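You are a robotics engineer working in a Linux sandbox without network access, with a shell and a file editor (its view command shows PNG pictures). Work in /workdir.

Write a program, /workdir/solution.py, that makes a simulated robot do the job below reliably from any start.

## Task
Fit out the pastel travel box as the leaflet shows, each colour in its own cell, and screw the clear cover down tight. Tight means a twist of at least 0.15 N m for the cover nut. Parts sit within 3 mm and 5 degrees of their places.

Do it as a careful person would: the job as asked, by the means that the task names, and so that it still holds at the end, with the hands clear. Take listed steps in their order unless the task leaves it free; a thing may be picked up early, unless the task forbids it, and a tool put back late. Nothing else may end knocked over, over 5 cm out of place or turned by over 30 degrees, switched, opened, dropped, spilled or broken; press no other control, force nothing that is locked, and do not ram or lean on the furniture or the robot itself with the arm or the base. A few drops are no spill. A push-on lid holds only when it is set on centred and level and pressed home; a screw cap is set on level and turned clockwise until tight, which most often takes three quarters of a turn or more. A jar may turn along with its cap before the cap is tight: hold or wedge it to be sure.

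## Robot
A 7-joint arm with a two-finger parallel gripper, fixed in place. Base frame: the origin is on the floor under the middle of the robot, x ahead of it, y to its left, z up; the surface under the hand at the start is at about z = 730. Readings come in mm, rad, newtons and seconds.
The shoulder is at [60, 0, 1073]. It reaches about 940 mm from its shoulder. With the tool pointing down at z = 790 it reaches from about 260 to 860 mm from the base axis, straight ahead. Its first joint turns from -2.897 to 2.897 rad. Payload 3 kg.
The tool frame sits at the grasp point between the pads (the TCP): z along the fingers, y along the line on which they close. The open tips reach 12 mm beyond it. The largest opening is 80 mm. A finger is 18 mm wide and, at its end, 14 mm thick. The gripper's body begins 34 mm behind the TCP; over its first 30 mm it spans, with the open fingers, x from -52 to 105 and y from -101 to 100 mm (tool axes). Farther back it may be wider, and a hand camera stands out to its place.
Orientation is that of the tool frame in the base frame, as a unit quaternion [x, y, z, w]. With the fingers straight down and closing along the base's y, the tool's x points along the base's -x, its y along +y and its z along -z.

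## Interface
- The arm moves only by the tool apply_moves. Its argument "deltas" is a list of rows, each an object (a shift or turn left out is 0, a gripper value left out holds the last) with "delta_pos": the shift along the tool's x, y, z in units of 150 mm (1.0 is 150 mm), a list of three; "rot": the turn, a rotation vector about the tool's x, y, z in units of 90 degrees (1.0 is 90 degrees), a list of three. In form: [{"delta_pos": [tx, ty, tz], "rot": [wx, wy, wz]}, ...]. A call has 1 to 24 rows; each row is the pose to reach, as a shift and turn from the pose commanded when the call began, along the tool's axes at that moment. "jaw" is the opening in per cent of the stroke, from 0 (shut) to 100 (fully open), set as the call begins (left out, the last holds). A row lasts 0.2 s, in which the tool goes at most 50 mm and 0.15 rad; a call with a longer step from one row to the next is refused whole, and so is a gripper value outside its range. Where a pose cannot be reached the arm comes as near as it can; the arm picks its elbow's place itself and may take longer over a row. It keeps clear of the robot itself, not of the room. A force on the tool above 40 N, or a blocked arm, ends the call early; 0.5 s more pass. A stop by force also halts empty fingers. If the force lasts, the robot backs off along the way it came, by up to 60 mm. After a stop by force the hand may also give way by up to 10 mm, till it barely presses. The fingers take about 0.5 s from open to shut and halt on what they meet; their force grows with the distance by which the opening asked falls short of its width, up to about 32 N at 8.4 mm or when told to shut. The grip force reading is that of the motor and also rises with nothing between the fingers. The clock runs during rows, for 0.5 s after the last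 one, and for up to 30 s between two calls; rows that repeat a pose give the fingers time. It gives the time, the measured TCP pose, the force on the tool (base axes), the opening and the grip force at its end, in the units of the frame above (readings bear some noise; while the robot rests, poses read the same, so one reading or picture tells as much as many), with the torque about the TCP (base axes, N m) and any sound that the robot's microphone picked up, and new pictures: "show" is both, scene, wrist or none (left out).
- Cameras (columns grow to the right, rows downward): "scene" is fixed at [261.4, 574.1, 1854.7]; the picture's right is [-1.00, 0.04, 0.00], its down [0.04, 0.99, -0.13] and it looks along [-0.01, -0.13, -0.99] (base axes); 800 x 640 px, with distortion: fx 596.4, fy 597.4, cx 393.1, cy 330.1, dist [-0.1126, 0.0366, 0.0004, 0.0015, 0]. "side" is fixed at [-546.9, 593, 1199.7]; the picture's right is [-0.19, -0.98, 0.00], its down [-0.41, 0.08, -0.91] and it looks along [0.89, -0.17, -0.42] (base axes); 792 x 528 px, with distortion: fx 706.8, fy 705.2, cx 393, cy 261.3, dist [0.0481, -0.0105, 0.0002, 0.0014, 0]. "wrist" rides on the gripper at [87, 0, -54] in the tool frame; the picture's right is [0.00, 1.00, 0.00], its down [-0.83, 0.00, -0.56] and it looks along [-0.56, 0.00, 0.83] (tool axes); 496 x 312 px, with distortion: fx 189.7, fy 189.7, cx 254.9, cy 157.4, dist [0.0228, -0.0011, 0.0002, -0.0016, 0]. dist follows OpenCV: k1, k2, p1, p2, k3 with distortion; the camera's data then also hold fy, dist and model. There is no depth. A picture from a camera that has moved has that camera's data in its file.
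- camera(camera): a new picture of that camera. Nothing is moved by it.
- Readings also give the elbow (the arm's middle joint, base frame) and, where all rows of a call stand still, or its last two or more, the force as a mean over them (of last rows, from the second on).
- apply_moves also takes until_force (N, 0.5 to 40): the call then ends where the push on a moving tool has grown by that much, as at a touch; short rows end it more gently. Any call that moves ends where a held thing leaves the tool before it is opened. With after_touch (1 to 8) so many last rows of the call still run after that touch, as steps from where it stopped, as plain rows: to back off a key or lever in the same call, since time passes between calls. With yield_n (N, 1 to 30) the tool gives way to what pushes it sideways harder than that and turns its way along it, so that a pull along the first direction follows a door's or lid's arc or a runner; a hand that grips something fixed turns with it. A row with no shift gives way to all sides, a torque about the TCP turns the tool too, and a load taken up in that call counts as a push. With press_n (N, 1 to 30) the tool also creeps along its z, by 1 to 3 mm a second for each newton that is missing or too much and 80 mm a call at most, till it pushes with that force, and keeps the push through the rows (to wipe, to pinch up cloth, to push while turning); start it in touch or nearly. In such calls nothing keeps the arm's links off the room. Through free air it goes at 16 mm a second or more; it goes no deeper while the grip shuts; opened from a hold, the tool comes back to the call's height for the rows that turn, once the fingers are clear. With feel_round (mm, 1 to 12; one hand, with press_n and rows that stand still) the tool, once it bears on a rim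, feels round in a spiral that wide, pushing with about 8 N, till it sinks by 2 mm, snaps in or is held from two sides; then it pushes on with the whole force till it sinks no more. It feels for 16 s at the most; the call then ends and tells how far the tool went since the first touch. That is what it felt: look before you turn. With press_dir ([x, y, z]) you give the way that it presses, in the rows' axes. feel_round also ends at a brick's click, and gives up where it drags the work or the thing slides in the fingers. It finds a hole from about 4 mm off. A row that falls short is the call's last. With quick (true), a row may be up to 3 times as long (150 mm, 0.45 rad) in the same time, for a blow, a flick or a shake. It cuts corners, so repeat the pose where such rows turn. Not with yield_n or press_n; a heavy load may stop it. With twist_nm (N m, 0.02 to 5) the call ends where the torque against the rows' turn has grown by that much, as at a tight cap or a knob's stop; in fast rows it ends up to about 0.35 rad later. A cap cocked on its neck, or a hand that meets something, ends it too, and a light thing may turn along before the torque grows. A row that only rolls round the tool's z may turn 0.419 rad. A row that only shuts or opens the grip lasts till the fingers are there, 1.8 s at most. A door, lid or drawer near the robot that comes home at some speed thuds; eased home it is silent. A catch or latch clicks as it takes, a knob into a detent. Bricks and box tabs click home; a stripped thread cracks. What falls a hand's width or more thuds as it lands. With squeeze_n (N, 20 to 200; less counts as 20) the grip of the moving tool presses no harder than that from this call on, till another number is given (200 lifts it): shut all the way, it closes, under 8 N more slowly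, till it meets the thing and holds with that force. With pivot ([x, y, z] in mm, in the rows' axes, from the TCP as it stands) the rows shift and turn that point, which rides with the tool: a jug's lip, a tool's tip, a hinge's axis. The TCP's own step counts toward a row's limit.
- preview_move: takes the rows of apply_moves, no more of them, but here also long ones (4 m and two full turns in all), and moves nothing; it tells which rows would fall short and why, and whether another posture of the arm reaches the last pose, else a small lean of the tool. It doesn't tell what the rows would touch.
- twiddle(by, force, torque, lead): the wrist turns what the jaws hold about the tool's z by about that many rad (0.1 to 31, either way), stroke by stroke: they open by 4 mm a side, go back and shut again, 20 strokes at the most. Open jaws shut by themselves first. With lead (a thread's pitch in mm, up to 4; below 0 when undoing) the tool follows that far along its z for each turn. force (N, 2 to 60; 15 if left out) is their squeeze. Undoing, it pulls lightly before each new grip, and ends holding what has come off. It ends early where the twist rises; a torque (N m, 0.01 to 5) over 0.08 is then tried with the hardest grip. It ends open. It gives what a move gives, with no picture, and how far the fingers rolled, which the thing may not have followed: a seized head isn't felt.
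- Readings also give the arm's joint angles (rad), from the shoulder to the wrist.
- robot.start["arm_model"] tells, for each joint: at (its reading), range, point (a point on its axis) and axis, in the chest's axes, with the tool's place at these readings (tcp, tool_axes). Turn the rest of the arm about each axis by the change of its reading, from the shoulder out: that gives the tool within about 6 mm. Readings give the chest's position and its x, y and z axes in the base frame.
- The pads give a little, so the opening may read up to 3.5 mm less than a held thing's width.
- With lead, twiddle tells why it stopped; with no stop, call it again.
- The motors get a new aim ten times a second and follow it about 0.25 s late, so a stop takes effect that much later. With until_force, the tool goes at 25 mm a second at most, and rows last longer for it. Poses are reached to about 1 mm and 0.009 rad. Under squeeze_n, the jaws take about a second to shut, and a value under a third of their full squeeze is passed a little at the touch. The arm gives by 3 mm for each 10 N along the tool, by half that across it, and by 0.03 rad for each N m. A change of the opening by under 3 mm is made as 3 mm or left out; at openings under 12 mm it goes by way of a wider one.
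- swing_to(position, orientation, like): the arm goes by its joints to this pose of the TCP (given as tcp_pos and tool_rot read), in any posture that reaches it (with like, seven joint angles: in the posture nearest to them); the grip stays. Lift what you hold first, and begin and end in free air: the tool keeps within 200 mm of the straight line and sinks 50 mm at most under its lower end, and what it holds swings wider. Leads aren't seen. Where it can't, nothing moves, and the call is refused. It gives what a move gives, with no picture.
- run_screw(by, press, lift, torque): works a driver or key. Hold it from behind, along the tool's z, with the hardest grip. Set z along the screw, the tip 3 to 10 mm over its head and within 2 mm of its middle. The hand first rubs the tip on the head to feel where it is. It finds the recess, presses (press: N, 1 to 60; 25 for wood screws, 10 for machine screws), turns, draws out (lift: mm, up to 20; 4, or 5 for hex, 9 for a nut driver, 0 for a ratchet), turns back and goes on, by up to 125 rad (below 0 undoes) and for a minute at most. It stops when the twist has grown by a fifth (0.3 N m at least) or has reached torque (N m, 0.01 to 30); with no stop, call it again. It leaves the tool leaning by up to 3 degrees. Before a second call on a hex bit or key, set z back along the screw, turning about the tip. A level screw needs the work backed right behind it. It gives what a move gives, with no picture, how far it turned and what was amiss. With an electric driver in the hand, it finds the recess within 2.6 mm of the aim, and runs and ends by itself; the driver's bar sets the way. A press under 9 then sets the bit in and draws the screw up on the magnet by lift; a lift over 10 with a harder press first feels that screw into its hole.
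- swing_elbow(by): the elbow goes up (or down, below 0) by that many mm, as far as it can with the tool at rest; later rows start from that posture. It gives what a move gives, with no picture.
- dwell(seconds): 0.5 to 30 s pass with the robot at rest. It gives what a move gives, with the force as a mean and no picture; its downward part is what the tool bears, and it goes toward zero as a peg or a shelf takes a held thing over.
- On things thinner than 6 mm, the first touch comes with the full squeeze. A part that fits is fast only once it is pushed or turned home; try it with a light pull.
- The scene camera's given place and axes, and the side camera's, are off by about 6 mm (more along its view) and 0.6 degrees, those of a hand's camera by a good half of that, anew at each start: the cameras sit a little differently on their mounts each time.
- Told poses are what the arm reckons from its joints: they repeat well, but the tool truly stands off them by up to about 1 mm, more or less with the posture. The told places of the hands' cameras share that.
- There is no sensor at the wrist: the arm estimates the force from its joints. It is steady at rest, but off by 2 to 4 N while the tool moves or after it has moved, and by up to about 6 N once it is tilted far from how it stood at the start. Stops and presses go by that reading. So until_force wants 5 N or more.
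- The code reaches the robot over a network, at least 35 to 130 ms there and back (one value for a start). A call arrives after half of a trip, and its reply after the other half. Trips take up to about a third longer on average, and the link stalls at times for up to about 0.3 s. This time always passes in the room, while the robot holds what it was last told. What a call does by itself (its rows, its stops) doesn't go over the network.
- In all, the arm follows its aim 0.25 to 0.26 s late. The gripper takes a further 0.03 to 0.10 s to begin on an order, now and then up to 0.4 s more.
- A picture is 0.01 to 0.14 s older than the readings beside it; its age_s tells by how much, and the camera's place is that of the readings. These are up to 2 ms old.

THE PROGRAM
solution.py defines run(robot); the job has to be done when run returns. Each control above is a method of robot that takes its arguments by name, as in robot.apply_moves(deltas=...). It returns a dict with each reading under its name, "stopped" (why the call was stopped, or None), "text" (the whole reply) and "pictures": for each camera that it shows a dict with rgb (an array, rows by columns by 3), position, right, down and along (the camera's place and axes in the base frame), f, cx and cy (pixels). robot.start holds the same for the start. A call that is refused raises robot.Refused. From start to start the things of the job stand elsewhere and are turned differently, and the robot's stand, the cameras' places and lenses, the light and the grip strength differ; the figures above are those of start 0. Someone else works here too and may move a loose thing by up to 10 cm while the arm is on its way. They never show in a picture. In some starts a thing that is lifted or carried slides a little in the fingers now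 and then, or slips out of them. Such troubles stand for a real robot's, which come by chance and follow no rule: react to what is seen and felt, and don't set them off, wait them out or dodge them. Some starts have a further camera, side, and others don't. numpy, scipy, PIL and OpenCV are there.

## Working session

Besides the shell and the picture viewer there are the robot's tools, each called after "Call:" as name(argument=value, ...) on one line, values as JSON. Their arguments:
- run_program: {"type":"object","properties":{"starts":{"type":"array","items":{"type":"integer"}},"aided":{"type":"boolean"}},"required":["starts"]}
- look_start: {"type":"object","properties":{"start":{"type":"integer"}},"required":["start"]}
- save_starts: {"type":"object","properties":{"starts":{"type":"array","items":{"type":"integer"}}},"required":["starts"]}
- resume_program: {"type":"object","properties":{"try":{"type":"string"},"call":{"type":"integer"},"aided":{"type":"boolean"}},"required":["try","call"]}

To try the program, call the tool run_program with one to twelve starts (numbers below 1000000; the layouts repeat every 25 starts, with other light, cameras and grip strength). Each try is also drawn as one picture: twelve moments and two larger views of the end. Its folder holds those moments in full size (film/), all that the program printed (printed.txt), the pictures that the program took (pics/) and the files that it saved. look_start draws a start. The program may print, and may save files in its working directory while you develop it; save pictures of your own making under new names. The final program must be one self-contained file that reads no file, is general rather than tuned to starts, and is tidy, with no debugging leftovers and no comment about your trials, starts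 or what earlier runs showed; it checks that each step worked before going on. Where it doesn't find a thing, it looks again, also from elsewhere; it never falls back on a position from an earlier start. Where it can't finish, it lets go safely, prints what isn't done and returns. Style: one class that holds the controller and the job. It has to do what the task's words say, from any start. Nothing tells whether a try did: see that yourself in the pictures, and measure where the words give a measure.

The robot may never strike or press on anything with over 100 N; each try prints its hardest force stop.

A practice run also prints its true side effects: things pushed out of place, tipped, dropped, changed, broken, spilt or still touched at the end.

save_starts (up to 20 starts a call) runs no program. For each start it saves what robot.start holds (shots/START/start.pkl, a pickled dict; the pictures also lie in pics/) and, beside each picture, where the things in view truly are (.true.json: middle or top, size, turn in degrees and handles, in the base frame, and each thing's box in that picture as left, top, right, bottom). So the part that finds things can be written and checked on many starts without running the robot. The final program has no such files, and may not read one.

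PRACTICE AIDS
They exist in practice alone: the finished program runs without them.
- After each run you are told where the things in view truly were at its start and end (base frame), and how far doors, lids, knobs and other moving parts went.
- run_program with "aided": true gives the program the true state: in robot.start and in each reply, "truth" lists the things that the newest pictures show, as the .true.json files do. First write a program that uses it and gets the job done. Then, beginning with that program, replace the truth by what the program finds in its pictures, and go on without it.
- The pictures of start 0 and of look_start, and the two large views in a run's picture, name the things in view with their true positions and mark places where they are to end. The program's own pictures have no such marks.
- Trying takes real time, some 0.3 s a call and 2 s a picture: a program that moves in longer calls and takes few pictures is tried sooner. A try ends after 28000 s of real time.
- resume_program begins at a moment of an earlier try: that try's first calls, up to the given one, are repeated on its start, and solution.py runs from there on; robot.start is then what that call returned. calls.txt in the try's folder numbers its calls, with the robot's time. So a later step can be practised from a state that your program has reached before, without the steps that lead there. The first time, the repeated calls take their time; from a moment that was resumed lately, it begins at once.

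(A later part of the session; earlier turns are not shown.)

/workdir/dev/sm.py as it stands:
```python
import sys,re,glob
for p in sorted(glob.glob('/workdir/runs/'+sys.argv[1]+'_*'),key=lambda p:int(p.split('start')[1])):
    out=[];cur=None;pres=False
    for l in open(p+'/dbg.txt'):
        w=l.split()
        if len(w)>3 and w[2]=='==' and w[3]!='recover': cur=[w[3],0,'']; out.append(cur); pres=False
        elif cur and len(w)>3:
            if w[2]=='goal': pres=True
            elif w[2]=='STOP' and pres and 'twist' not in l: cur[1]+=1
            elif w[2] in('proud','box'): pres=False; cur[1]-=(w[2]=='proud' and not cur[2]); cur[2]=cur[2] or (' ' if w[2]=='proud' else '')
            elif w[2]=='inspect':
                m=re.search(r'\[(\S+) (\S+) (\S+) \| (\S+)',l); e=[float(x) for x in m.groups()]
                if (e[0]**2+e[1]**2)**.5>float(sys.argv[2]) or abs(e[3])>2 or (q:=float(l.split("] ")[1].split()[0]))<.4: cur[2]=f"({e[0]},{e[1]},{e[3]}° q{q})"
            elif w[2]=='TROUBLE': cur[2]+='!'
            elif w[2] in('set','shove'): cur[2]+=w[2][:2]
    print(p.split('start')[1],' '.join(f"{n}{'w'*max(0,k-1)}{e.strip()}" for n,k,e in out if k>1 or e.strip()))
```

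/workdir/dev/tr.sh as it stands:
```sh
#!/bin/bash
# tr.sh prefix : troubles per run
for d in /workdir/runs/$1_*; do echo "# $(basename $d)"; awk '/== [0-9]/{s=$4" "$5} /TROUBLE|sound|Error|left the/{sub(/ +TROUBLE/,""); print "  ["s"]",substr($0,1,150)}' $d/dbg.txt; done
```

Call:
run_program(starts=[7312,4113,9014,5515,31416,8117,60018,2719,12320,77721,4422,9923])

```text
start 7312: the program ran to its end; ended at 1506 s after 1104 calls; force stops 0; side effects: none; picture: runs/081_start7312/film.png
truly, at the start (base frame, mm): pastel travel box middle [465.0, 422.0, 764.0], turned -45.0 degrees; short divider middle [400.0, 763.0, 747.0], turned -95.0 degrees; short divider middle [521.0, 547.0, 747.0], turned -45.0 degrees; short divider middle [629.0, 439.0, 747.0], turned -45.0 degrees; long divider middle [392.0, 265.0, 747.0], turned 123.0 degrees; long divider middle [387.0, 345.0, 747.0], turned -45.0 degrees; jumbo pastel middle [268.0, 414.0, 748.0], turned -48.0 degrees; jumbo pastel middle [130.0, 794.0, 739.0], turned -49.0 degrees; jumbo pastel middle [333.0, 595.0, 748.0], turned -113.0 degrees; jumbo pastel middle [204.0, 555.0, 748.0], turned 15.0 degrees; jumbo pastel middle [134.0, 525.0, 748.0], turned 176.0 degrees; jumbo pastel middle [363.0, 663.0, 748.0], turned 104.0 degrees; jumbo pastel middle [212.0, 730.0, 748.0], turned -129.0 degrees; jumbo pastel middle [281.0, 762.0, 748.0], turned -144.0 degrees; jumbo pastel middle [49.0, 710.0, 739.0], turned -176.0 degrees; jumbo pastel middle [229.0, 820.0, 739.0], turned -123.0 degrees
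truly, at the end (base frame, mm): pastel travel box middle [468.0, 417.0, 764.0], turned -44.0 degrees; short divider middle [521.0, 379.0, 755.0], turned -134.0 degrees; short divider middle [430.0, 469.0, 755.0], turned 46.0 degrees; short divider middle [475.0, 424.0, 755.0], turned 46.0 degrees; long divider middle [462.0, 411.0, 755.0], turned 136.0 degrees; long divider middle [488.0, 438.0, 755.0], turned 136.0 degrees; jumbo pastel middle [434.0, 518.0, 756.0], turned -44.0 degrees; jumbo pastel middle [479.0, 474.0, 756.0], turned -44.0 degrees; jumbo pastel middle [525.0, 429.0, 756.0], turned 136.0 degrees; jumbo pastel middle [570.0, 384.0, 756.0], turned -45.0 degrees; jumbo pastel middle [407.0, 491.0, 756.0], turned 136.0 degrees; jumbo pastel middle [453.0, 445.0, 756.0], turned 135.0 degrees; jumbo pastel middle [498.0, 402.0, 756.0], turned 136.0 degrees; jumbo pastel middle [544.0, 357.0, 756.0], turned 136.0 degrees; jumbo pastel middle [380.0, 465.0, 756.0], turned 135.0 degrees; jumbo pastel middle [426.0, 419.0, 756.0], turned 135.0 degrees
The box is fitted out and both nuts are tight.
done 20 real 2738

start 4113: the program ran to its end; ended at 1226 s after 642 calls; force stops 0; side effects: none; picture: runs/081_start4113/film.png
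truly, at the start (base frame, mm): pastel travel box middle [538.0, 472.0, 764.0], turned -44.0 degrees; short divider middle [388.0, 748.0, 747.0], turned -48.0 degrees; short divider middle [594.0, 596.0, 747.0], turned -44.0 degrees; short divider middle [702.0, 490.0, 747.0], turned -44.0 degrees; long divider middle [452.0, 333.0, 747.0], turned -50.0 degrees; long divider middle [462.0, 393.0, 747.0], turned -44.0 degrees; jumbo pastel middle [198.0, 705.0, 748.0], turned 171.0 degrees; jumbo pastel middle [260.0, 566.0, 748.0], turned -146.0 degrees; jumbo pastel middle [346.0, 643.0, 748.0], turned -73.0 degrees; jumbo pastel middle [191.0, 564.0, 748.0], turned -45.0 degrees; jumbo pastel middle [223.0, 617.0, 748.0], turned 46.0 degrees; jumbo pastel middle [429.0, 762.0, 748.0], turned -59.0 degrees; jumbo pastel middle [289.0, 704.0, 748.0], turned 133.0 degrees; jumbo pastel middle [423.0, 655.0, 748.0], turned -49.0 degrees; jumbo pastel middle [339.0, 569.0, 748.0], turned -40.0 degrees; jumbo pastel middle [272.0, 806.0, 747.0], turned 77.0 degrees
truly, at the end (base frame, mm): pastel travel box middle [538.0, 471.0, 764.0], turned -45.0 degrees; short divider middle [545.0, 478.0, 755.0], turned -135.0 degrees; short divider middle [499.0, 523.0, 755.0], turned 45.0 degrees; short divider middle [704.0, 434.0, 741.0], turned -44.0 degrees; long divider middle [452.0, 333.0, 747.0], turned -50.0 degrees; long divider middle [462.0, 393.0, 747.0], turned -44.0 degrees; jumbo pastel middle [198.0, 705.0, 748.0], turned 171.0 degrees; jumbo pastel middle [260.0, 566.0, 748.0], turned -146.0 degrees; jumbo pastel middle [346.0, 643.0, 748.0], turned -73.0 degrees; jumbo pastel middle [191.0, 564.0, 748.0], turned -45.0 degrees; jumbo pastel middle [223.0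, 617.0, 748.0], turned 46.0 degrees; jumbo pastel middle [429.0, 762.0, 748.0], turned -59.0 degrees; jumbo pastel middle [289.0, 704.0, 748.0], turned 133.0 degrees; jumbo pastel middle [423.0, 655.0, 748.0], turned -49.0 degrees; jumbo pastel middle [339.0, 569.0, 748.0], turned -40.0 degrees; jumbo pastel middle [271.0, 806.0, 747.0], turned 77.0 degrees
Stopped: the hand cannot get at the short divider. Not done: short divider, long divider, long divider, yellow pastel, orange pastel, red pastel, pink pastel, green pastel, teal pastel, blue pastel, purple pastel, white pastel, grey pastel, brown pastel, black pastel, cover, nut, nut
done 2 real 2227

start 9014: the program ran to its end; ended at 1268 s after 1007 calls; force stops 0; side effects: none; picture: runs/081_start9014/film.png
truly, at the start (base frame, mm): pastel travel box middle [359.0, 458.0, 764.0], turned -45.0 degrees; short divider middle [274.0, 794.0, 747.0], turned 48.0 degrees; short divider middle [448.0, 513.0, 747.0], turned -40.0 degrees; short divider middle [523.0, 474.0, 747.0], turned -45.0 degrees; long divider middle [256.0, 355.0, 747.0], turned -45.0 degrees; long divider middle [281.0, 380.0, 747.0], turned -45.0 degrees; jumbo pastel middle [156.0, 675.0, 748.0], turned 42.0 degrees; jumbo pastel middle [5.0, 598.0, 748.0], turned -36.0 degrees; jumbo pastel middle [112.0, 598.0, 748.0], turned 36.0 degrees; jumbo pastel middle [-33.0, 750.0, 739.0], turned 135.0 degrees; jumbo pastel middle [71.0, 547.0, 748.0], turned -150.0 degrees; jumbo pastel middle [220.0, 721.0, 748.0], turned -33.0 degrees; jumbo pastel middle [50.0, 836.0, 739.0], turned 12.0 degrees; jumbo pastel middle [245.0, 642.0, 748.0], turned -49.0 degrees; jumbo pastel middle [160.0, 557.0, 748.0],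 turned -41.0 degrees; jumbo pastel middle [153.0, 803.0, 748.0], turned 0.0 degrees
truly, at the end (base frame, mm): pastel travel box middle [344.0, 443.0, 764.0], turned -46.0 degrees; short divider middle [396.0, 404.0, 755.0], turned 44.0 degrees; short divider middle [352.0, 450.0, 755.0], turned 44.0 degrees; short divider middle [307.0, 496.0, 755.0], turned 44.0 degrees; long divider middle [338.0, 437.0, 755.0], turned -46.0 degrees; long divider middle [365.0, 463.0, 755.0], turned -46.0 degrees; jumbo pastel middle [313.0, 545.0, 756.0], turned 134.0 degrees; jumbo pastel middle [357.0, 499.0, 756.0], turned -46.0 degrees; jumbo pastel middle [401.0, 454.0, 756.0], turned -46.0 degrees; jumbo pastel middle [446.0, 408.0, 756.0], turned 134.0 degrees; jumbo pastel middle [285.0, 519.0, 756.0], turned -45.0 degrees; jumbo pastel middle [330.0, 473.0, 756.0], turned -46.0 degrees; jumbo pastel middle [374.0, 427.0, 756.0], turned -46.0 degrees; jumbo pastel middle [419.0, 381.0, 756.0], turned -47.0 degrees; jumbo pastel middle [258.0, 492.0, 756.0], turned -46.0 degrees; jumbo pastel middle [302.0, 446.0, 756.0], turned -46.0 degrees
The box is fitted out and both nuts are tight.
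done 20 real 2438

start 5515: the program ran to its end; ended at 1221 s after 963 calls; force stops 0; side effects: none; picture: runs/081_start5515/film.png
truly, at the start (base frame, mm): pastel travel box middle [465.0, 352.0, 764.0], turned -45.0 degrees; short divider middle [414.0, 583.0, 747.0], turned -45.0 degrees; short divider middle [521.0, 476.0, 747.0], turned -45.0 degrees; short divider middle [629.0, 368.0, 747.0], turned -45.0 degrees; long divider middle [362.0, 249.0, 747.0], turned -45.0 degrees; long divider middle [387.0, 274.0, 747.0], turned -45.0 degrees; jumbo pastel middle [229.0, 618.0, 748.0], turned 6.0 degrees; jumbo pastel middle [154.0, 660.0, 745.0], turned 165.0 degrees; jumbo pastel middle [308.0, 494.0, 748.0], turned -51.0 degrees; jumbo pastel middle [58.0, 700.0, 739.0], turned 115.0 degrees; jumbo pastel middle [57.0, 605.0, 739.0], turned 173.0 degrees; jumbo pastel middle [329.0, 698.0, 748.0], turned 60.0 degrees; jumbo pastel middle [138.0, 506.0, 748.0], turned -79.0 degrees; jumbo pastel middle [339.0, 578.0, 748.0], turned 166.0 degrees; jumbo pastel middle [258.0, 456.0, 748.0], turned -35.0 degrees; jumbo pastel middle [279.0, 726.0, 748.0], turned -28.0 degrees
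truly, at the end (base frame, mm): pastel travel box middle [463.0, 350.0, 764.0], turned -45.0 degrees; short divider middle [425.0, 402.0, 755.0], turned -135.0 degrees; short divider middle [470.0, 357.0, 755.0], turned -135.0 degrees; short divider middle [516.0, 311.0, 755.0], turned 45.0 degrees; long divider middle [456.0, 343.0, 755.0], turned -45.0 degrees; long divider middle [484.0, 370.0, 755.0], turned -45.0 degrees; jumbo pastel middle [429.0, 452.0, 756.0], turned -45.0 degrees; jumbo pastel middle [474.0, 406.0, 756.0], turned 135.0 degrees; jumbo pastel middle [520.0, 361.0, 756.0], turned -45.0 degrees; jumbo pastel middle [565.0, 316.0, 756.0], turned 135.0 degrees; jumbo pastel middle [403.0, 424.0, 756.0], turned 134.0 degrees; jumbo pastel middle [447.0, 380.0, 756.0], turned -45.0 degrees; jumbo pastel middle [494.0, 334.0, 756.0], turned -45.0 degrees; jumbo pastel middle [538.0, 289.0, 756.0], turned 135.0 degrees; jumbo pastel middle [376.0, 397.0, 756.0], turned -45.0 degrees; jumbo pastel middle [421.0, 353.0, 756.0], turned -46.0 degrees
The box is fitted out and both nuts are tight.
done 20 real 2462

start 31416: the program ran to its end; ended at 1164 s after 942 calls; force stops 0; side effects: none; picture: runs/081_start31416/film.png
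truly, at the start (base frame, mm): pastel travel box middle [579.0, 18.0, 764.0], turned -90.0 degrees; short divider middle [708.0, 218.0, 747.0], turned -90.0 degrees; short divider middle [707.0, 66.0, 747.0], turned -90.0 degrees; short divider middle [707.0, -86.0, 747.0], turned -90.0 degrees; long divider middle [434.0, 19.0, 747.0], turned -90.0 degrees; long divider middle [470.0, 19.0, 747.0], turned -90.0 degrees; jumbo pastel middle [617.0, 302.0, 748.0], turned -31.0 degrees; jumbo pastel middle [461.0, 249.0, 748.0], turned 178.0 degrees; jumbo pastel middle [570.0, 229.0, 748.0], turned -96.0 degrees; jumbo pastel middle [479.0, 409.0, 748.0], turned -129.0 degrees; jumbo pastel middle [610.0, 398.0, 748.0], turned -136.0 degrees; jumbo pastel middle [704.0, 496.0, 739.0], turned 35.0 degrees; jumbo pastel middle [513.0, 521.0, 739.0], turned 40.0 degrees; jumbo pastel middle [673.0, 217.0, 748.0], turned -67.0 degrees; jumbo pastel middle [544.0, 403.0, 748.0], turned -67.0 degrees; jumbo pastel middle [693.0, 405.0, 748.0], turned -168.0 degrees
truly, at the end (base frame, mm): pastel travel box middle [581.0, 18.0, 764.0], turned -91.0 degrees; short divider middle [591.0, 82.0, 755.0], turned 180.0 degrees; short divider middle [591.0, 18.0, 755.0], turned 180.0 degrees; short divider middle [590.0, -46.0, 755.0], turned -1.0 degrees; long divider middle [571.0, 18.0, 755.0], turned -91.0 degrees; long divider middle [610.0, 18.0, 755.0], turned -91.0 degrees; jumbo pastel middle [630.0, 114.0, 756.0], turned -90.0 degrees; jumbo pastel middle [629.0, 50.0, 756.0], turned 90.0 degrees; jumbo pastel middle [628.0, -14.0, 756.0], turned -91.0 degrees; jumbo pastel middle [628.0, -79.0, 756.0], turned 89.0 degrees; jumbo pastel middle [592.0, 114.0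, 756.0], turned -91.0 degrees; jumbo pastel middle [591.0, 49.0, 756.0], turned 90.0 degrees; jumbo pastel middle [590.0, -13.0, 756.0], turned -90.0 degrees; jumbo pastel middle [590.0, -78.0, 756.0], turned -90.0 degrees; jumbo pastel middle [554.0, 114.0, 756.0], turned -91.0 degrees; jumbo pastel middle [553.0, 51.0, 756.0], turned 90.0 degrees
The box is fitted out and both nuts are tight.
done 20 real 2203

start 8117: the program ran to its end; ended at 1248 s after 987 calls; force stops 0; side effects: none; picture: runs/081_start8117/film.png
truly, at the start (base frame, mm): pastel travel box middle [535.0, 422.0, 764.0], turned -45.0 degrees; short divider middle [244.0, 815.0, 738.0], turned -118.0 degrees; short divider middle [592.0, 547.0, 747.0], turned -45.0 degrees; short divider middle [699.0, 439.0, 747.0], turned -45.0 degrees; long divider middle [433.0, 320.0, 747.0], turned -45.0 degrees; long divider middle [458.0, 345.0, 747.0], turned -45.0 degrees; jumbo pastel middle [321.0, 622.0, 748.0], turned -46.0 degrees; jumbo pastel middle [313.0, 484.0, 748.0], turned -58.0 degrees; jumbo pastel middle [421.0, 593.0, 748.0], turned 1.0 degrees; jumbo pastel middle [221.0, 565.0, 748.0], turned 68.0 degrees; jumbo pastel middle [298.0, 713.0, 748.0], turned 117.0 degrees; jumbo pastel middle [487.0, 640.0, 748.0], turned 145.0 degrees; jumbo pastel middle [224.0, 701.0, 748.0], turned -54.0 degrees; jumbo pastel middle [382.0, 776.0, 748.0], turned 51.0 degrees; jumbo pastel middle [337.0, 522.0, 748.0], turned -41.0 degrees; jumbo pastel middle [453.0, 749.0, 748.0], turned 6.0 degrees
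truly, at the end (base frame, mm): pastel travel box middle [537.0, 421.0, 764.0], turned -45.0 degrees; short divider middle [589.0, 382.0, 755.0], turned -135.0 degrees; short divider middle [544.0, 427.0, 755.0], turned -135.0 degrees; short divider middle [498.0, 473.0, 755.0], turned 45.0 degrees; long divider middle [530.0, 414.0, 755.0], turned -45.0 degrees; long divider middle [557.0, 441.0, 755.0], turned -45.0 degrees; jumbo pastel middle [502.0, 522.0, 756.0], turned -45.0 degrees; jumbo pastel middle [548.0, 476.0, 756.0], turned -45.0 degrees; jumbo pastel middle [593.0, 432.0, 756.0], turned -45.0 degrees; jumbo pastel middle [638.0, 386.0, 756.0], turned -45.0 degrees; jumbo pastel middle [476.0, 495.0, 756.0], turned 135.0 degrees; jumbo pastel middle [522.0, 450.0, 756.0], turned 135.0 degrees; jumbo pastel middle [566.0, 405.0, 756.0], turned -45.0 degrees; jumbo pastel middle [611.0, 360.0, 756.0], turned -44.0 degrees; jumbo pastel middle [449.0, 468.0, 756.0], turned -45.0 degrees; jumbo pastel middle [494.0, 423.0, 756.0], turned -45.0 degrees
The box is fitted out and both nuts are tight.
done 20 real 2216

start 60018: the program ran to its end; ended at 1238 s after 972 calls; force stops 0; side effects: none; picture: runs/081_start60018/film.png
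truly, at the start (base frame, mm): pastel travel box middle [543.0, -72.0, 764.0], turned -90.0 degrees; short divider middle [642.0, 208.0, 747.0], turned 0.0 degrees; short divider middle [671.0, -23.0, 747.0], turned -90.0 degrees; short divider middle [672.0, -175.0, 747.0], turned -90.0 degrees; long divider middle [398.0, -73.0, 747.0], turned -90.0 degrees; long divider middle [434.0, -73.0, 747.0], turned -90.0 degrees; jumbo pastel middle [531.0, 221.0, 748.0], turned -90.0 degrees; jumbo pastel middle [505.0, 300.0, 748.0], turned 37.0 degrees; jumbo pastel middle [367.0, 147.0, 748.0], turned -90.0 degrees; jumbo pastel middle [399.0, 287.0, 748.0], turned 147.0 degrees; jumbo pastel middle [575.0, 297.0, 748.0], turned 101.0 degrees; jumbo pastel middle [653.0, 371.0, 739.0], turned -172.0 degrees; jumbo pastel middle [389.0, 465.0, 739.0], turned -91.0 degrees; jumbo pastel middle [591.0, 139.0, 748.0], turned -94.0 degrees; jumbo pastel middle [565.0, 422.0, 739.0], turned 87.0 degrees; jumbo pastel middle [653.0, 279.0, 748.0], turned -159.0 degrees
truly, at the end (base frame, mm): pastel travel box middle [547.0, -73.0, 764.0], turned -89.0 degrees; short divider middle [557.0, -137.0, 755.0], turned 1.0 degrees; short divider middle [556.0, -9.0, 755.0], turned 1.0 degrees; short divider middle [557.0, -73.0, 755.0], turned 1.0 degrees; long divider middle [538.0, -74.0, 755.0], turned -89.0 degrees; long divider middle [576.0, -73.0, 755.0], turned -89.0 degrees; jumbo pastel middle [594.0, 23.0, 756.0], turned -90.0 degrees; jumbo pastel middle [594.0, -40.0, 756.0], turned -89.0 degrees; jumbo pastel middle [594.0, -105.0, 756.0], turned -90.0 degrees; jumbo pastel middle [596.0, -169.0, 756.0], turned 91.0 degrees; jumbo pastel middle [556.0, 22.0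, 756.0], turned 91.0 degrees; jumbo pastel middle [556.0, -42.0, 756.0], turned 92.0 degrees; jumbo pastel middle [557.0, -105.0, 756.0], turned -90.0 degrees; jumbo pastel middle [557.0, -170.0, 756.0], turned -90.0 degrees; jumbo pastel middle [518.0, 22.0, 756.0], turned 91.0 degrees; jumbo pastel middle [519.0, -41.0, 756.0], turned 90.0 degrees
The box is fitted out and both nuts are tight.
done 20 real 2235

start 2719: the program ran to its end; ended at 1199 s after 960 calls; force stops 0; side effects: none; picture: runs/081_start2719/film.png
truly, at the start (base frame, mm): pastel travel box middle [577.0, 120.0, 764.0], turned -90.0 degrees; short divider middle [694.0, 392.0, 747.0], turned -120.0 degrees; short divider middle [705.0, 168.0, 747.0], turned -90.0 degrees; short divider middle [705.0, 16.0, 747.0], turned -90.0 degrees; long divider middle [432.0, 120.0, 747.0], turned -90.0 degrees; long divider middle [468.0, 120.0, 747.0], turned -90.0 degrees; jumbo pastel middle [463.0, 479.0, 748.0], turned 87.0 degrees; jumbo pastel middle [502.0, 356.0, 748.0], turned 36.0 degrees; jumbo pastel middle [569.0, 359.0, 748.0], turned -123.0 degrees; jumbo pastel middle [415.0, 511.0, 748.0], turned -122.0 degrees; jumbo pastel middle [577.0, 429.0, 748.0], turned 61.0 degrees; jumbo pastel middle [686.0, 493.0, 748.0], turned 171.0 degrees; jumbo pastel middle [488.0, 599.0, 739.0], turned -91.0 degrees; jumbo pastel middle [670.0, 572.0, 739.0], turned -18.0 degrees; jumbo pastel middle [622.0, 612.0, 739.0], turned -139.0 degrees; jumbo pastel middle [743.0, 470.0, 748.0], turned 73.0 degrees
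truly, at the end (base frame, mm): pastel travel box middle [580.0, 118.0, 764.0], turned -90.0 degrees; short divider middle [590.0, 54.0, 755.0], turned 180.0 degrees; short divider middle [590.0, 118.0, 755.0], turned 180.0 degrees; short divider middle [590.0, 182.0, 755.0], turned 0.0 degrees; long divider middle [571.0, 118.0, 755.0], turned -90.0 degrees; long divider middle [609.0, 118.0, 755.0], turned -90.0 degrees; jumbo pastel middle [629.0, 214.0, 756.0], turned 90.0 degrees; jumbo pastel middle [628.0, 149.0, 756.0], turned 90.0 degrees; jumbo pastel middle [628.0, 85.0, 756.0], turned -90.0 degrees; jumbo pastel middle [628.0, 21.0, 756.0], turned -90.0 degrees; jumbo pastel middle [590.0, 213.0, 756.0], turned 90.0 degrees; jumbo pastel middle [590.0, 151.0, 756.0], turned 90.0 degrees; jumbo pastel middle [590.0, 87.0, 756.0], turned -90.0 degrees; jumbo pastel middle [590.0, 22.0, 756.0], turned 90.0 degrees; jumbo pastel middle [552.0, 215.0, 756.0], turned -90.0 degrees; jumbo pastel middle [553.0, 150.0, 756.0], turned 89.0 degrees
The box is fitted out and both nuts are tight.
done 20 real 2243

start 12320: the program ran to its end; ended at 1457 s after 1095 calls; force stops 0; side effects: none; picture: runs/081_start12320/film.png
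truly, at the start (base frame, mm): pastel travel box middle [499.0, 362.0, 764.0], turned -48.0 degrees; short divider middle [365.0, 747.0, 747.0], turned -177.0 degrees; short divider middle [576.0, 422.0, 747.0], turned 134.0 degrees; short divider middle [663.0, 371.0, 747.0], turned -48.0 degrees; long divider middle [391.0, 265.0, 747.0], turned -48.0 degrees; long divider middle [418.0, 289.0, 747.0], turned -48.0 degrees; jumbo pastel middle [158.0, 483.0, 748.0], turned -46.0 degrees; jumbo pastel middle [50.0, 599.0, 739.0], turned -158.0 degrees; jumbo pastel middle [369.0, 501.0, 748.0], turned -126.0 degrees; jumbo pastel middle [210.0, 676.0, 747.0], turned -45.0 degrees; jumbo pastel middle [206.0, 492.0, 748.0], turned -51.0 degrees; jumbo pastel middle [339.0, 613.0, 748.0], turned -51.0 degrees; jumbo pastel middle [215.0, 603.0, 748.0], turned 161.0 degrees; jumbo pastel middle [454.0, 597.0, 748.0], turned 92.0 degrees; jumbo pastel middle [311.0, 526.0, 748.0], turned 39.0 degrees; jumbo pastel middle [442.0, 684.0, 748.0], turned 120.0 degrees
truly, at the end (base frame, mm): pastel travel box middle [482.0, 354.0, 764.0], turned -48.0 degrees; short divider middle [532.0, 313.0, 755.0], turned -138.0 degrees; short divider middle [490.0, 361.0, 755.0], turned -138.0 degrees; short divider middle [447.0, 408.0, 755.0], turned 42.0 degrees; long divider middle [475.0, 348.0, 755.0], turned -48.0 degrees; long divider middle [504.0, 373.0, 755.0], turned -48.0 degrees; jumbo pastel middle [454.0, 458.0, 756.0], turned -48.0 degrees; jumbo pastel middle [496.0, 410.0, 756.0], turned 132.0 degrees; jumbo pastel middle [539.0, 362.0, 756.0], turned 132.0 degrees; jumbo pastel middle [582.0, 315.0, 756.0], turned -49.0 degrees; jumbo pastel middle [425.0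, 432.0, 756.0], turned -48.0 degrees; jumbo pastel middle [468.0, 385.0, 756.0], turned -48.0 degrees; jumbo pastel middle [511.0, 337.0, 756.0], turned 132.0 degrees; jumbo pastel middle [553.0, 289.0, 756.0], turned 132.0 degrees; jumbo pastel middle [397.0, 408.0, 756.0], turned -48.0 degrees; jumbo pastel middle [439.0, 360.0, 756.0], turned 131.0 degrees
The box is fitted out and both nuts are tight.
done 20 real 2647

start 77721: the program ran to its end; ended at 1323 s after 1044 calls; force stops 0; side effects: none; picture: runs/081_start77721/film.png
truly, at the start (base frame, mm): pastel travel box middle [500.0, 387.0, 764.0], turned -45.0 degrees; short divider middle [380.0, 636.0, 747.0], turned -59.0 degrees; short divider middle [556.0, 511.0, 747.0], turned -45.0 degrees; short divider middle [570.0, 191.0, 747.0], turned -128.0 degrees; long divider middle [397.0, 284.0, 747.0], turned -45.0 degrees; long divider middle [423.0, 310.0, 747.0], turned -45.0 degrees; jumbo pastel middle [238.0, 432.0, 748.0], turned -27.0 degrees; jumbo pastel middle [184.0, 771.0, 739.0], turned -53.0 degrees; jumbo pastel middle [133.0, 626.0, 746.0], turned 148.0 degrees; jumbo pastel middle [165.0, 686.0, 739.0], turned -145.0 degrees; jumbo pastel middle [173.0, 529.0, 748.0], turned -19.0 degrees; jumbo pastel middle [328.0, 629.0, 748.0], turned -48.0 degrees; jumbo pastel middle [223.0, 614.0, 748.0], turned -133.0 degrees; jumbo pastel middle [280.0, 747.0, 748.0], turned 77.0 degrees; jumbo pastel middle [363.0, 544.0, 748.0], turned 169.0 degrees; jumbo pastel middle [368.0, 726.0, 748.0], turned -126.0 degrees
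truly, at the end (base frame, mm): pastel travel box middle [501.0, 386.0, 764.0], turned -45.0 degrees; short divider middle [508.0, 393.0, 755.0], turned -136.0 degrees; short divider middle [463.0, 439.0, 755.0], turned 44.0 degrees; short divider middle [553.0, 348.0, 755.0], turned -136.0 degrees; long divider middle [494.0, 380.0, 755.0], turned -46.0 degrees; long divider middle [522.0, 407.0, 755.0], turned -46.0 degrees; jumbo pastel middle [468.0, 488.0, 756.0], turned -45.0 degrees; jumbo pastel middle [513.0, 442.0, 756.0], turned -45.0 degrees; jumbo pastel middle [559.0, 397.0, 756.0], turned 134.0 degrees; jumbo pastel middle [602.0, 351.0, 756.0], turned 134.0 degrees; jumbo pastel middle [441.0, 461.0, 756.0], turned -46.0 degrees; jumbo pastel middle [486.0, 415.0, 756.0], turned -45.0 degrees; jumbo pastel middle [531.0, 371.0, 756.0], turned 134.0 degrees; jumbo pastel middle [575.0, 325.0, 756.0], turned -46.0 degrees; jumbo pastel middle [413.0, 435.0, 756.0], turned 134.0 degrees; jumbo pastel middle [459.0, 389.0, 756.0], turned 134.0 degrees
The box is fitted out and both nuts are tight.
done 20 real 2342

start 4422: the program ran to its end; ended at 1156 s after 958 calls; force stops 0; side effects: none; picture: runs/081_start4422/film.png
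truly, at the start (base frame, mm): pastel travel box middle [480.0, 414.0, 764.0], turned -45.0 degrees; short divider middle [382.0, 710.0, 747.0], turned -149.0 degrees; short divider middle [536.0, 539.0, 747.0], turned -45.0 degrees; short divider middle [644.0, 431.0, 747.0], turned -45.0 degrees; long divider middle [378.0, 312.0, 747.0], turned -45.0 degrees; long divider middle [403.0, 337.0, 747.0], turned -45.0 degrees; jumbo pastel middle [287.0, 611.0, 748.0], turned 158.0 degrees; jumbo pastel middle [6.0, 651.0, 739.0], turned 131.0 degrees; jumbo pastel middle [74.0, 784.0, 739.0], turned -15.0 degrees; jumbo pastel middle [225.0, 485.0, 748.0], turned -170.0 degrees; jumbo pastel middle [138.0, 545.0, 748.0], turned 108.0 degrees; jumbo pastel middle [285.0, 703.0, 748.0], turned 115.0 degrees; jumbo pastel middle [210.0, 652.0, 748.0], turned -38.0 degrees; jumbo pastel middle [377.0, 625.0, 748.0], turned 81.0 degrees; jumbo pastel middle [109.0, 716.0, 739.0], turned -3.0 degrees; jumbo pastel middle [268.0, 787.0, 748.0], turned 38.0 degrees
truly, at the end (base frame, mm): pastel travel box middle [480.0, 420.0, 764.0], turned -44.0 degrees; short divider middle [533.0, 383.0, 755.0], turned -134.0 degrees; short divider middle [441.0, 472.0, 755.0], turned 46.0 degrees; short divider middle [487.0, 427.0, 755.0], turned 46.0 degrees; long divider middle [474.0, 414.0, 755.0], turned -44.0 degrees; long divider middle [501.0, 441.0, 755.0], turned -44.0 degrees; jumbo pastel middle [445.0, 520.0, 756.0], turned 136.0 degrees; jumbo pastel middle [491.0, 476.0, 756.0], turned 136.0 degrees; jumbo pastel middle [537.0, 432.0, 756.0], turned -45.0 degrees; jumbo pastel middle [582.0, 388.0, 756.0], turned 135.0 degrees; jumbo pastel middle [419.0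, 493.0, 756.0], turned 136.0 degrees; jumbo pastel middle [464.0, 449.0, 756.0], turned 136.0 degrees; jumbo pastel middle [510.0, 405.0, 756.0], turned -45.0 degrees; jumbo pastel middle [557.0, 359.0, 756.0], turned 136.0 degrees; jumbo pastel middle [392.0, 467.0, 756.0], turned -44.0 degrees; jumbo pastel middle [437.0, 423.0, 756.0], turned -45.0 degrees
The box is fitted out and both nuts are tight.
done 20 real 2180

start 9923: the program ran to its end; ended at 1228 s after 950 calls; force stops 0; side effects: none; picture: runs/081_start9923/film.png
truly, at the start (base frame, mm): pastel travel box middle [507.0, 389.0, 764.0], turned -44.0 degrees; short divider middle [453.0, 620.0, 747.0], turned -44.0 degrees; short divider middle [562.0, 514.0, 747.0], turned -44.0 degrees; short divider middle [671.0, 408.0, 747.0], turned -44.0 degrees; long divider middle [406.0, 285.0, 747.0], turned -44.0 degrees; long divider middle [431.0, 311.0, 747.0], turned -44.0 degrees; jumbo pastel middle [268.0, 595.0, 748.0], turned -133.0 degrees; jumbo pastel middle [121.0, 718.0, 739.0], turned 30.0 degrees; jumbo pastel middle [324.0, 524.0, 748.0], turned -44.0 degrees; jumbo pastel middle [115.0, 618.0, 744.0], turned 132.0 degrees; jumbo pastel middle [178.0, 471.0, 748.0], turned 122.0 degrees; jumbo pastel middle [375.0, 591.0, 748.0], turned -4.0 degrees; jumbo pastel middle [208.0, 624.0, 748.0], turned 25.0 degrees; jumbo pastel middle [331.0, 722.0, 748.0], turned -36.0 degrees; jumbo pastel middle [265.0, 469.0, 748.0], turned -158.0 degrees; jumbo pastel middle [302.0, 673.0, 748.0], turned 0.0 degrees
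truly, at the end (base frame, mm): pastel travel box middle [505.0, 387.0, 764.0], turned -44.0 degrees; short divider middle [467.0, 439.0, 755.0], turned -134.0 degrees; short divider middle [512.0, 394.0, 755.0], turned -134.0 degrees; short divider middle [558.0, 350.0, 755.0], turned 46.0 degrees; long divider middle [499.0, 381.0, 755.0], turned -44.0 degrees; long divider middle [526.0, 407.0, 755.0], turned -44.0 degrees; jumbo pastel middle [470.0, 488.0, 756.0], turned 135.0 degrees; jumbo pastel middle [515.0, 443.0, 756.0], turned -45.0 degrees; jumbo pastel middle [562.0, 399.0, 756.0], turned -44.0 degrees; jumbo pastel middle [608.0, 353.0, 756.0], turned 136.0 degrees; jumbo pastel middle [445.0, 461.0, 756.0], turned 135.0 degrees; jumbo pastel middle [489.0, 416.0, 756.0], turned -45.0 degrees; jumbo pastel middle [535.0, 372.0, 756.0], turned -45.0 degrees; jumbo pastel middle [581.0, 327.0, 756.0], turned -44.0 degrees; jumbo pastel middle [417.0, 435.0, 756.0], turned 136.0 degrees; jumbo pastel middle [463.0, 390.0, 756.0], turned -44.0 degrees
The box is fitted out and both nuts are tight.
done 20 real 2241
```

```bash
cd /workdir; dev/tr.sh 081; python dev/sm.py 081 1.8
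```

```text
# 081_start12320
  [2 short]  149  292.4 the fingers did not close on the short divider
# 081_start2719
# 081_start31416
# 081_start4113
  [0 short]   77  133.1    STOP [63.5 76.5 73.8 | 17.0 p4.3 r-14.2 v] F [-2.1 -0.9 -1.3] w 0.0 stopped in row 3: the held thing left the tool; the commanded pose 
  [0 short]   77  133.1 the way was cut short (stopped in row 3: the held thing left the tool; the commanded pose is now the measured one)
  [1 short]  172  319.3 the hand cannot get at the short divider
  [2 short]  253  464.2 the hand cannot get at the short divider
  [2 short]  310  574.5 the hand cannot get at the short divider
  [2 short]  364  683.2 the hand cannot get at the short divider
  [2 short]  420  791.5 the hand cannot get at the short divider
  [2 short]  476  900.7 the hand cannot get at the short divider
  [2 short]  531 1008.5 the hand cannot get at the short divider
  [2 short]  586 1118.0 the hand cannot get at the short divider
  [2 short]  640 1222.2 the hand cannot get at the short divider
# 081_start4422
# 081_start5515
# 081_start60018
# 081_start7312
  [3 long]  178  332.3 the long divider does not go in
  [19 nut]  813 1159.9 the nut is not where it was
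# 081_start77721
  [18 nut]  508  717.5 the nut is not where it was
# 081_start8117
# 081_start9014
# 081_start9923
2719 10(-2.2,0.0,0.0° q0.51) 12se 16(0.8,0.5,0.0° q0.37) 17w
4113 0! 1! 2! 2! 2! 2! 2! 2! 2! 2!
4422 14(-1.2,0.0,-1.0° q0.37) 17wwww
5515 16(-0.5,1.3,-1.0° q0.37) 19se
7312 3wwwww!se 14(0.2,-0.3,-1.0° q0.37) 19!
8117 10se 14(-0.5,0.3,-1.0° q0.38) 16(-0.2,0.2,0.0° q0.38) 18se
9014 1w 11se 14se
9923 14(-1.5,-0.3,-0.0° q0.38) 16(1.0,0.2,-1.0° q0.37)
12320 2! 2wse 4w 12se 14(-0.5,0.3,-1.0° q0.35) 16(-1.5,0.2,0.0° q0.28)
31416 4w 14(-0.7,-0.5,1.0° q0.35) 16(-0.7,-0.5,1.0° q0.35)
60018 10(-2.7,0.5,-1.0° q0.47) 15(-0.8,0.8,0.0° q0.39) 16(0.2,-0.5,-0.0° q0.39)
77721 18sese! 19wwww
```

```bash
cd /workdir && grep -v "^ *[0-9]* *[0-9.]* *\(  \)*     \(yellow\|orange\|red\|pink\|green\|teal\|blue\|purple\|white\|grey\|brown\|black\)" runs/081_start4113/dbg.txt | cut -c1-170 | sed -n 1,135p
```

```text
  27   41.5  STOP [-0.2 0.2 21.1 | -90.0 p-0.3 r0.0 v] F [ 0.8 -0.1  1.7] w 0.0 stopped in row 8: the force on the tool changed by as much as was asked; the commanded pos
  30   45.0  box [-1.0 -0.4 0.0 | 0.1 p0.0 r0.0] lens [ 1.3 -2.6  0.4] [ 0.4 -0.2 -0.2]
  68   87.0  survey 20 to pic 29
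  68   87.0      long divider 0.59 [-0.1 -119.3 8.4 | 0.1 p-0.1 r-0.0]
  68   87.0      long divider 0.43 [27.3 -168.4 8.5 | 174.1 p0.1 r0.1]
  68   87.0      short divider 0.55 [-47.8 118.3 8.4 | -0.0 p-0.0 r0.1]
  68   87.0      short divider 0.55 [104.1 118.3 8.2 | -0.0 p-0.0 r0.1]
  68   87.0      short divider 0.56 [-300.9 82.3 8.1 | 176.6 p-0.0 r-0.1]
  68   87.0      cover 0.61 [283.3 -0.1 2.9 | 90.0 p0.0 r-0.0]
  68   87.0      nut 0.67 [407.2 -97.3 7.1 | -0.0 p0.0 r0.0]
  68   87.0      nut 0.64 [396.2 -49.3 7.1 | 0.0 p0.0 r-0.0]
  68   87.0  == 0 short divider real 376
  70  119.6    locate [30]  [103.9 118.1 8.0 | 0.1 p-0.0 r0.0] 0.55
  72  126.5    locate [30, 31]  [104.0 118.1 8.1 | 0.0 p-0.0 r0.1] 0.51
  76  131.9    take [94.0 111.0 21.9 | 0.1 p-0.0 r-18.0 v] gap 3.2 cost 3.2 direct True t 28.3 w 2.6 [10.0 -0.0 15.4 | 0.0 p0.0 r-0.0 v]
  77  133.1    STOP [63.5 76.5 73.8 | 17.0 p4.3 r-14.2 v] F [-2.1 -0.9 -1.3] w 0.0 stopped in row 3: the held thing left the tool; the commanded pose is now the measured 
  77  133.1    TROUBLE the way was cut short (stopped in row 3: the held thing left the tool; the commanded pose is now the measured one)
  77  133.1  == recover
  81  139.8  box [32] [0.2 -0.2 0.0 | 0.0 p0.0 r0.0] 0.68 0.71 
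  81  139.8  box [32] [0.2 -0.2 0.0 | 0.0 p0.0 r0.0] 0.66 0.7 
  81  139.8  regain 32 [0.2 -0.2 0.0 | 0.0 p0.0 r0.0]
 131  209.9  survey 20 to pic 56
 131  209.9      long divider 0.53 [0.3 -119.4 8.3 | 0.0 p-0.1 r-0.1]
 131  209.9      long divider 0.53 [35.3 -168.9 8.9 | 174.2 p0.0 r0.2]
 131  209.9      short divider 0.55 [-47.9 118.3 8.2 | -0.0 p0.0 r0.1]
 131  209.9      short divider 0.56 [-301.1 82.4 7.9 | 176.7 p0.0 r-0.1]
 131  209.9      short divider 0.5 [92.9 96.4 6.7 | 7.2 p3.4 r88.2]
 131  209.9      cover 0.61 [283.2 -0.0 2.6 | 90.0 p0.0 r-0.1]
 131  209.9      nut 0.69 [407.3 -97.4 6.9 | 0.0 p0.0 r-0.0]
 131  209.9      nut 0.64 [396.2 -49.2 7.0 | 0.0 p0.0 r-0.0]
 131  209.9  == 0 short divider real 804
 133  242.6    locate [57]  [-47.9 118.1 8.0 | 0.1 p-0.0 r0.0] 0.54
 135  248.5    locate [57, 58]  [-47.9 117.9 8.1 | -0.0 p-0.0 r0.1] 0.5
 139  254.8    take [-47.9 111.0 21.9 | 0.1 p-0.0 r-18.0 v] gap 3.3 cost 2.9 direct True t 3.8 w 2.6 [-0.0 -0.0 14.6 | 0.0 p0.0 r-0.0 v]
 142  259.5    box [59] [-0.2 0.1 0.0 | 0.0 p0.0 r0.0] 0.61 0.6 
 142  259.5    grip 59 [-0.4 0.3 14.3 | 0.1 p-0.0 r0.0 v] 0.56 0.58 0.6
 144  260.8    box [60] [0.3 -0.1 0.0 | 0.0 p0.0 r0.0] 0.65 0.64 
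 144  260.8    grip 60 [-0.5 0.4 14.2 | 0.1 p-0.0 r-0.0 v] 0.57 0.58 0.2
 145  261.9    goal [-64.4 0.5 31.2 | 90.1 p-0.0 r0.0 v] off [-0.1 0.1 -25.3 | 0.3 p-0.1 r0.1]
 146  264.2    STOP [-64.5 0.4 32.3 | 89.8 p-0.1 r-0.0 v] F [-0.9 -1.3  0. ] w 2.6 stopped in row 8: the force on the tool changed by as much as was asked; the commanded 
 152  271.6    proud 0.0
 155  276.0    STOP [-63.8 -41.1 37.1 | 89.8 p0.0 r-0.1 v] F [-0.  -1.   0.7] w 0.0 stopped in row 8: the force on the tool changed by as much as was asked; the commanded
 156  276.7    proud 0.1
 158  278.3    box [61] [-0.3 0.2 0.0 | -0.0 p0.0 r0.0] 0.68 0.7 
 158  278.3    inspect 61 [-0.2 0.5 0.0 | -0.2 p-0.0 r0.0] 0.62 
 158  278.3  == 1 short divider real 866
 158  278.3    no grasp [92.9 96.4 6.7 | 7.2 p3.4 r88.2] 1.5
 163  289.1    locate [62, 63]  [92.9 96.2 6.5 | 7.2 p3.4 r88.7] 0.43
 163  289.1    drag [91.9 104.5 22.8 | 97.2 p20.0 r0.0 v] -> [150.9 84.4 19.4 | 90.1 p20.0 r0.0 v]
 166  299.4    STOP [92.4 105.0 23.3 | 96.9 p19.7 r0.1 v] F [-1.2 -3.4 -0.4] w 0.0 stopped in row 8: the force on the tool changed by as much as was asked; the commanded 
 172  319.3    locate [64]  [151.1 79.7 2.1 | 0.6 p-0.0 r90.0] 0.42
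 172  319.3    no grasp [151.1 79.7 2.1 | 0.6 p-0.0 r90.0] 2.5
 172  319.3    take [180.9 75.4 14.0 | 0.1 p0.0 r-3.0 v] gap 0.6 cost 9.3 direct False t 2.5 w 40.0 
 172  319.3    TROUBLE the hand cannot get at the short divider
 172  319.3  == recover
 176  326.1  box [65] [0.4 -1.2 0.0 | -0.4 p0.0 r0.0] 0.67 0.7 
 176  326.1  box [65] [0.4 -1.2 0.0 | -0.4 p0.0 r0.0] 0.68 0.7 
 176  326.1  regain 65 [0.4 -1.2 0.0 | -0.4 p0.0 r0.0]
 225  395.1  survey 19 to pic 89
 225  395.1      long divider 0.54 [0.1 -119.6 8.2 | 0.0 p-0.0 r-0.1]
 225  395.1      long divider 0.52 [35.2 -169.5 8.1 | 174.2 p0.1 r0.2]
 225  395.1      short divider 0.57 [-301.0 82.4 8.0 | 176.7 p0.0 r-0.1]
 225  395.1      short divider 0.53 [144.8 78.2 4.2 | 1.1 p-0.9 r88.6]
 225  395.1      cover 0.62 [283.3 0.0 2.7 | 90.0 p0.1 r-0.1]
 225  395.1      nut 0.64 [407.3 -97.4 7.0 | 0.0 p0.0 r-0.0]
 225  395.1      nut 0.63 [396.3 -49.1 7.0 | 0.0 p0.0 r-0.0]
 225  395.1  == 1 short divider real 1052
 227  428.1    locate [90]  [-301.0 82.5 8.0 | 176.8 p0.0 r-0.0] 0.55
 229  430.7    locate [90, 91]  [-300.6 82.0 8.5 | 176.5 p-0.0 r-0.1] 0.52
 233  436.0    take [-279.1 79.3 18.7 | -2.2 p-10.0 r-6.1 v] gap 3.2 cost 1.3 direct True t 0.4 w 3.5 [-19.8 0.0 14.4 | 180.0 p10.0 r0.0 v]
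 235  439.8    box [92] [-0.2 0.2 0.0 | -0.1 p0.0 r0.0] 0.67 0.7 
 235  439.8    grip 92 [-19.7 -0.3 14.5 | 179.9 p10.1 r0.0 v] 0.45 0.55 0.3
 237  441.2    box [93] [0.2 -0.1 0.0 | -0.0 p0.0 r0.0] 0.65 0.67 
 237  441.2    grip 93 [-19.7 -0.4 14.6 | 179.9 p10.1 r0.0 v] 0.52 0.6 0.2
 238  442.2    goal [-0.4 -22.0 27.9 | -90.1 p-10.1 r0.0 v] off [-4.2 -0.2 -24.3 | -0.0 p-0.1 r-0.1]
 239  444.8    STOP [-0.4 -21.7 27.7 | -90.1 p-10.6 r0.1 v] F [-1.1 -0.8  0. ] w 3.5 stopped in row 8: the force on the tool changed by as much as was asked; the commande
 244  451.6    STOP [0.1 41.5 37.0 | -90.0 p-0.1 r0.1 v] F [-0.1 -0.2  1.4] w 0.0 stopped in row 8: the force on the tool changed by as much as was asked; the commanded p
 245  452.3    proud 0.0
 248  456.6    STOP [0.4 -41.5 37.1 | -90.0 p-0.1 r0.1 v] F [-0.6 -1.3  1.8] w 0.0 stopped in row 8: the force on the tool changed by as much as was asked; the commanded 
 249  457.4    proud 0.1
 251  458.8    box [94] [-0.4 -0.3 0.0 | 0.1 p0.0 r0.0] 0.65 0.69 
 251  458.8    inspect 94 [0.9 -0.1 0.0 | -0.2 p0.0 r0.0] 0.67 
 251  458.8  == 2 short divider real 1112
 253  464.2    locate [95]  [144.3 79.5 2.1 | 0.7 p-0.0 r90.0] 0.58
 253  464.2    no grasp [144.3 79.5 2.1 | 0.7 p-0.0 r90.0] 1.9
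 253  464.2    take [174.9 78.4 14.7 | 1.1 p-0.9 r-1.6 v] gap 1.8 cost 7.4 direct False t 1.9 w 40.0 
 253  464.2    TROUBLE the hand cannot get at the short divider
 253  464.2  == recover
 258  472.1  box [96] [0.4 -0.1 0.0 | 0.0 p0.0 r0.0] 0.65 0.68 
 258  472.1  box [96] [0.4 -0.1 0.0 | 0.0 p0.0 r0.0] 0.65 0.67 
 258  472.1  regain 96 [0.4 -0.1 0.0 | 0.0 p0.0 r0.0]
 308  541.9  survey 18 to pic 120
 308  541.9      long divider 0.56 [0.2 -119.3 8.5 | 0.1 p-0.0 r-0.1]
 308  541.9      long divider 0.45 [27.4 -168.6 8.4 | 174.1 p0.1 r0.1]
 308  541.9      short divider 0.55 [144.7 78.7 3.0 | -179.2 p0.3 r-88.5]
 308  541.9      cover 0.64 [282.9 -0.3 3.0 | 90.0 p0.1 r-0.1]
 308  541.9      nut 0.67 [396.0 -49.3 7.1 | 0.0 p0.0 r-0.0]
 308  541.9      nut 0.67 [407.1 -97.4 7.1 | 0.0 p0.0 r-0.0]
 308  541.9  == 2 short divider real 1298
 310  574.5    locate [121]  [144.0 79.2 2.1 | -179.3 p0.0 r-90.0] 0.58
 310  574.5    no grasp [144.0 79.2 2.1 | -179.3 p0.0 r-90.0] 4.8
 310  574.5    take [174.8 78.7 13.8 | 0.8 p-0.3 r-1.5 v] gap 1.0 cost 8.6 direct False t 4.8 w 40.0 
 310  574.5    TROUBLE the hand cannot get at the short divider
 310  574.5  == recover
 314  582.4  box [122] [0.1 0.2 0.0 | -0.0 p0.0 r0.0] 0.66 0.68 
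 314  582.4  box [122] [0.1 0.2 0.0 | -0.0 p0.0 r0.0] 0.66 0.68 
 314  582.4  regain 122 [0.1 0.2 0.0 | -0.0 p0.0 r0.0]
 362  650.5  survey 17 to pic 146
 362  650.5      long divider 0.56 [0.1 -119.4 8.2 | 0.0 p-0.0 r-0.1]
 362  650.5      long divider 0.45 [29.0 -169.1 7.7 | 174.1 p0.1 r0.2]
 362  650.5      short divider 0.56 [144.5 78.4 3.6 | -179.6 p-0.1 r-88.5]
 362  650.5      cover 0.62 [283.1 -0.3 3.0 | 90.0 p0.1 r-0.0]
 362  650.5      nut 0.66 [407.1 -97.6 7.0 | 0.0 p0.0 r-0.0]
 362  650.5      nut 0.65 [396.2 -49.4 7.1 | 0.0 p0.0 r-0.0]
 362  650.5  == 2 short divider real 1446
 364  683.2    locate [147]  [143.9 79.3 2.1 | -179.5 p0.0 r-90.0] 0.59
 364  683.2    no grasp [143.9 79.3 2.1 | -179.5 p0.0 r-90.0] 1.4
 364  683.2    take [174.5 78.3 14.7 | 0.4 p0.1 r-1.5 v] gap 2.0 cost 7.3 direct False t 1.4 w 40.0 
 364  683.2    TROUBLE the hand cannot get at the short divider
 364  683.2  == recover
 368  689.3  box [148] [-0.0 -0.2 0.0 | 0.0 p0.0 r0.0] 0.66 0.68 
 368  689.3  box [148] [-0.0 -0.2 0.0 | 0.0 p0.0 r0.0] 0.66 0.68 
 368  689.3  regain 148 [-0.0 -0.2 0.0 | 0.0 p0.0 r0.0]
 418  758.7  survey 18 to pic 172
 418  758.7      long divider 0.56 [0.1 -119.5 8.3 | 0.1 p-0.0 r-0.1]
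 418  758.7      long divider 0.53 [35.2 -169.2 8.4 | 174.2 p0.1 r0.1]
 418  758.7      short divider 0.53 [144.7 77.7 5.1 | 1.7 p-1.8 r88.1]
 418  758.7      cover 0.64 [283.2 -0.1 2.9 | 90.0 p0.1 r-0.0]
 418  758.7      nut 0.66 [407.2 -97.3 7.0 | 0.0 p0.0 r-0.0]
 418  758.7      nut 0.63 [396.3 -49.1 7.0 | 0.0 p0.0 r-0.0]
 418  758.7  == 2 short divider real 1599
 420  791.5    locate [173]  [144.2 79.3 2.2 | 0.7 p-0.0 r90.0] 0.57
 420  791.5    no grasp [144.2 79.3 2.2 | 0.7 p-0.0 r90.0] 1.8
 420  791.5    take [175.0 77.6 15.1 | 1.7 p-1.8 r-4.1 v] gap 0.9 cost 9.0 direct False t 1.8 w 40.0 
 420  791.5    TROUBLE the hand cannot get at the short divider
```

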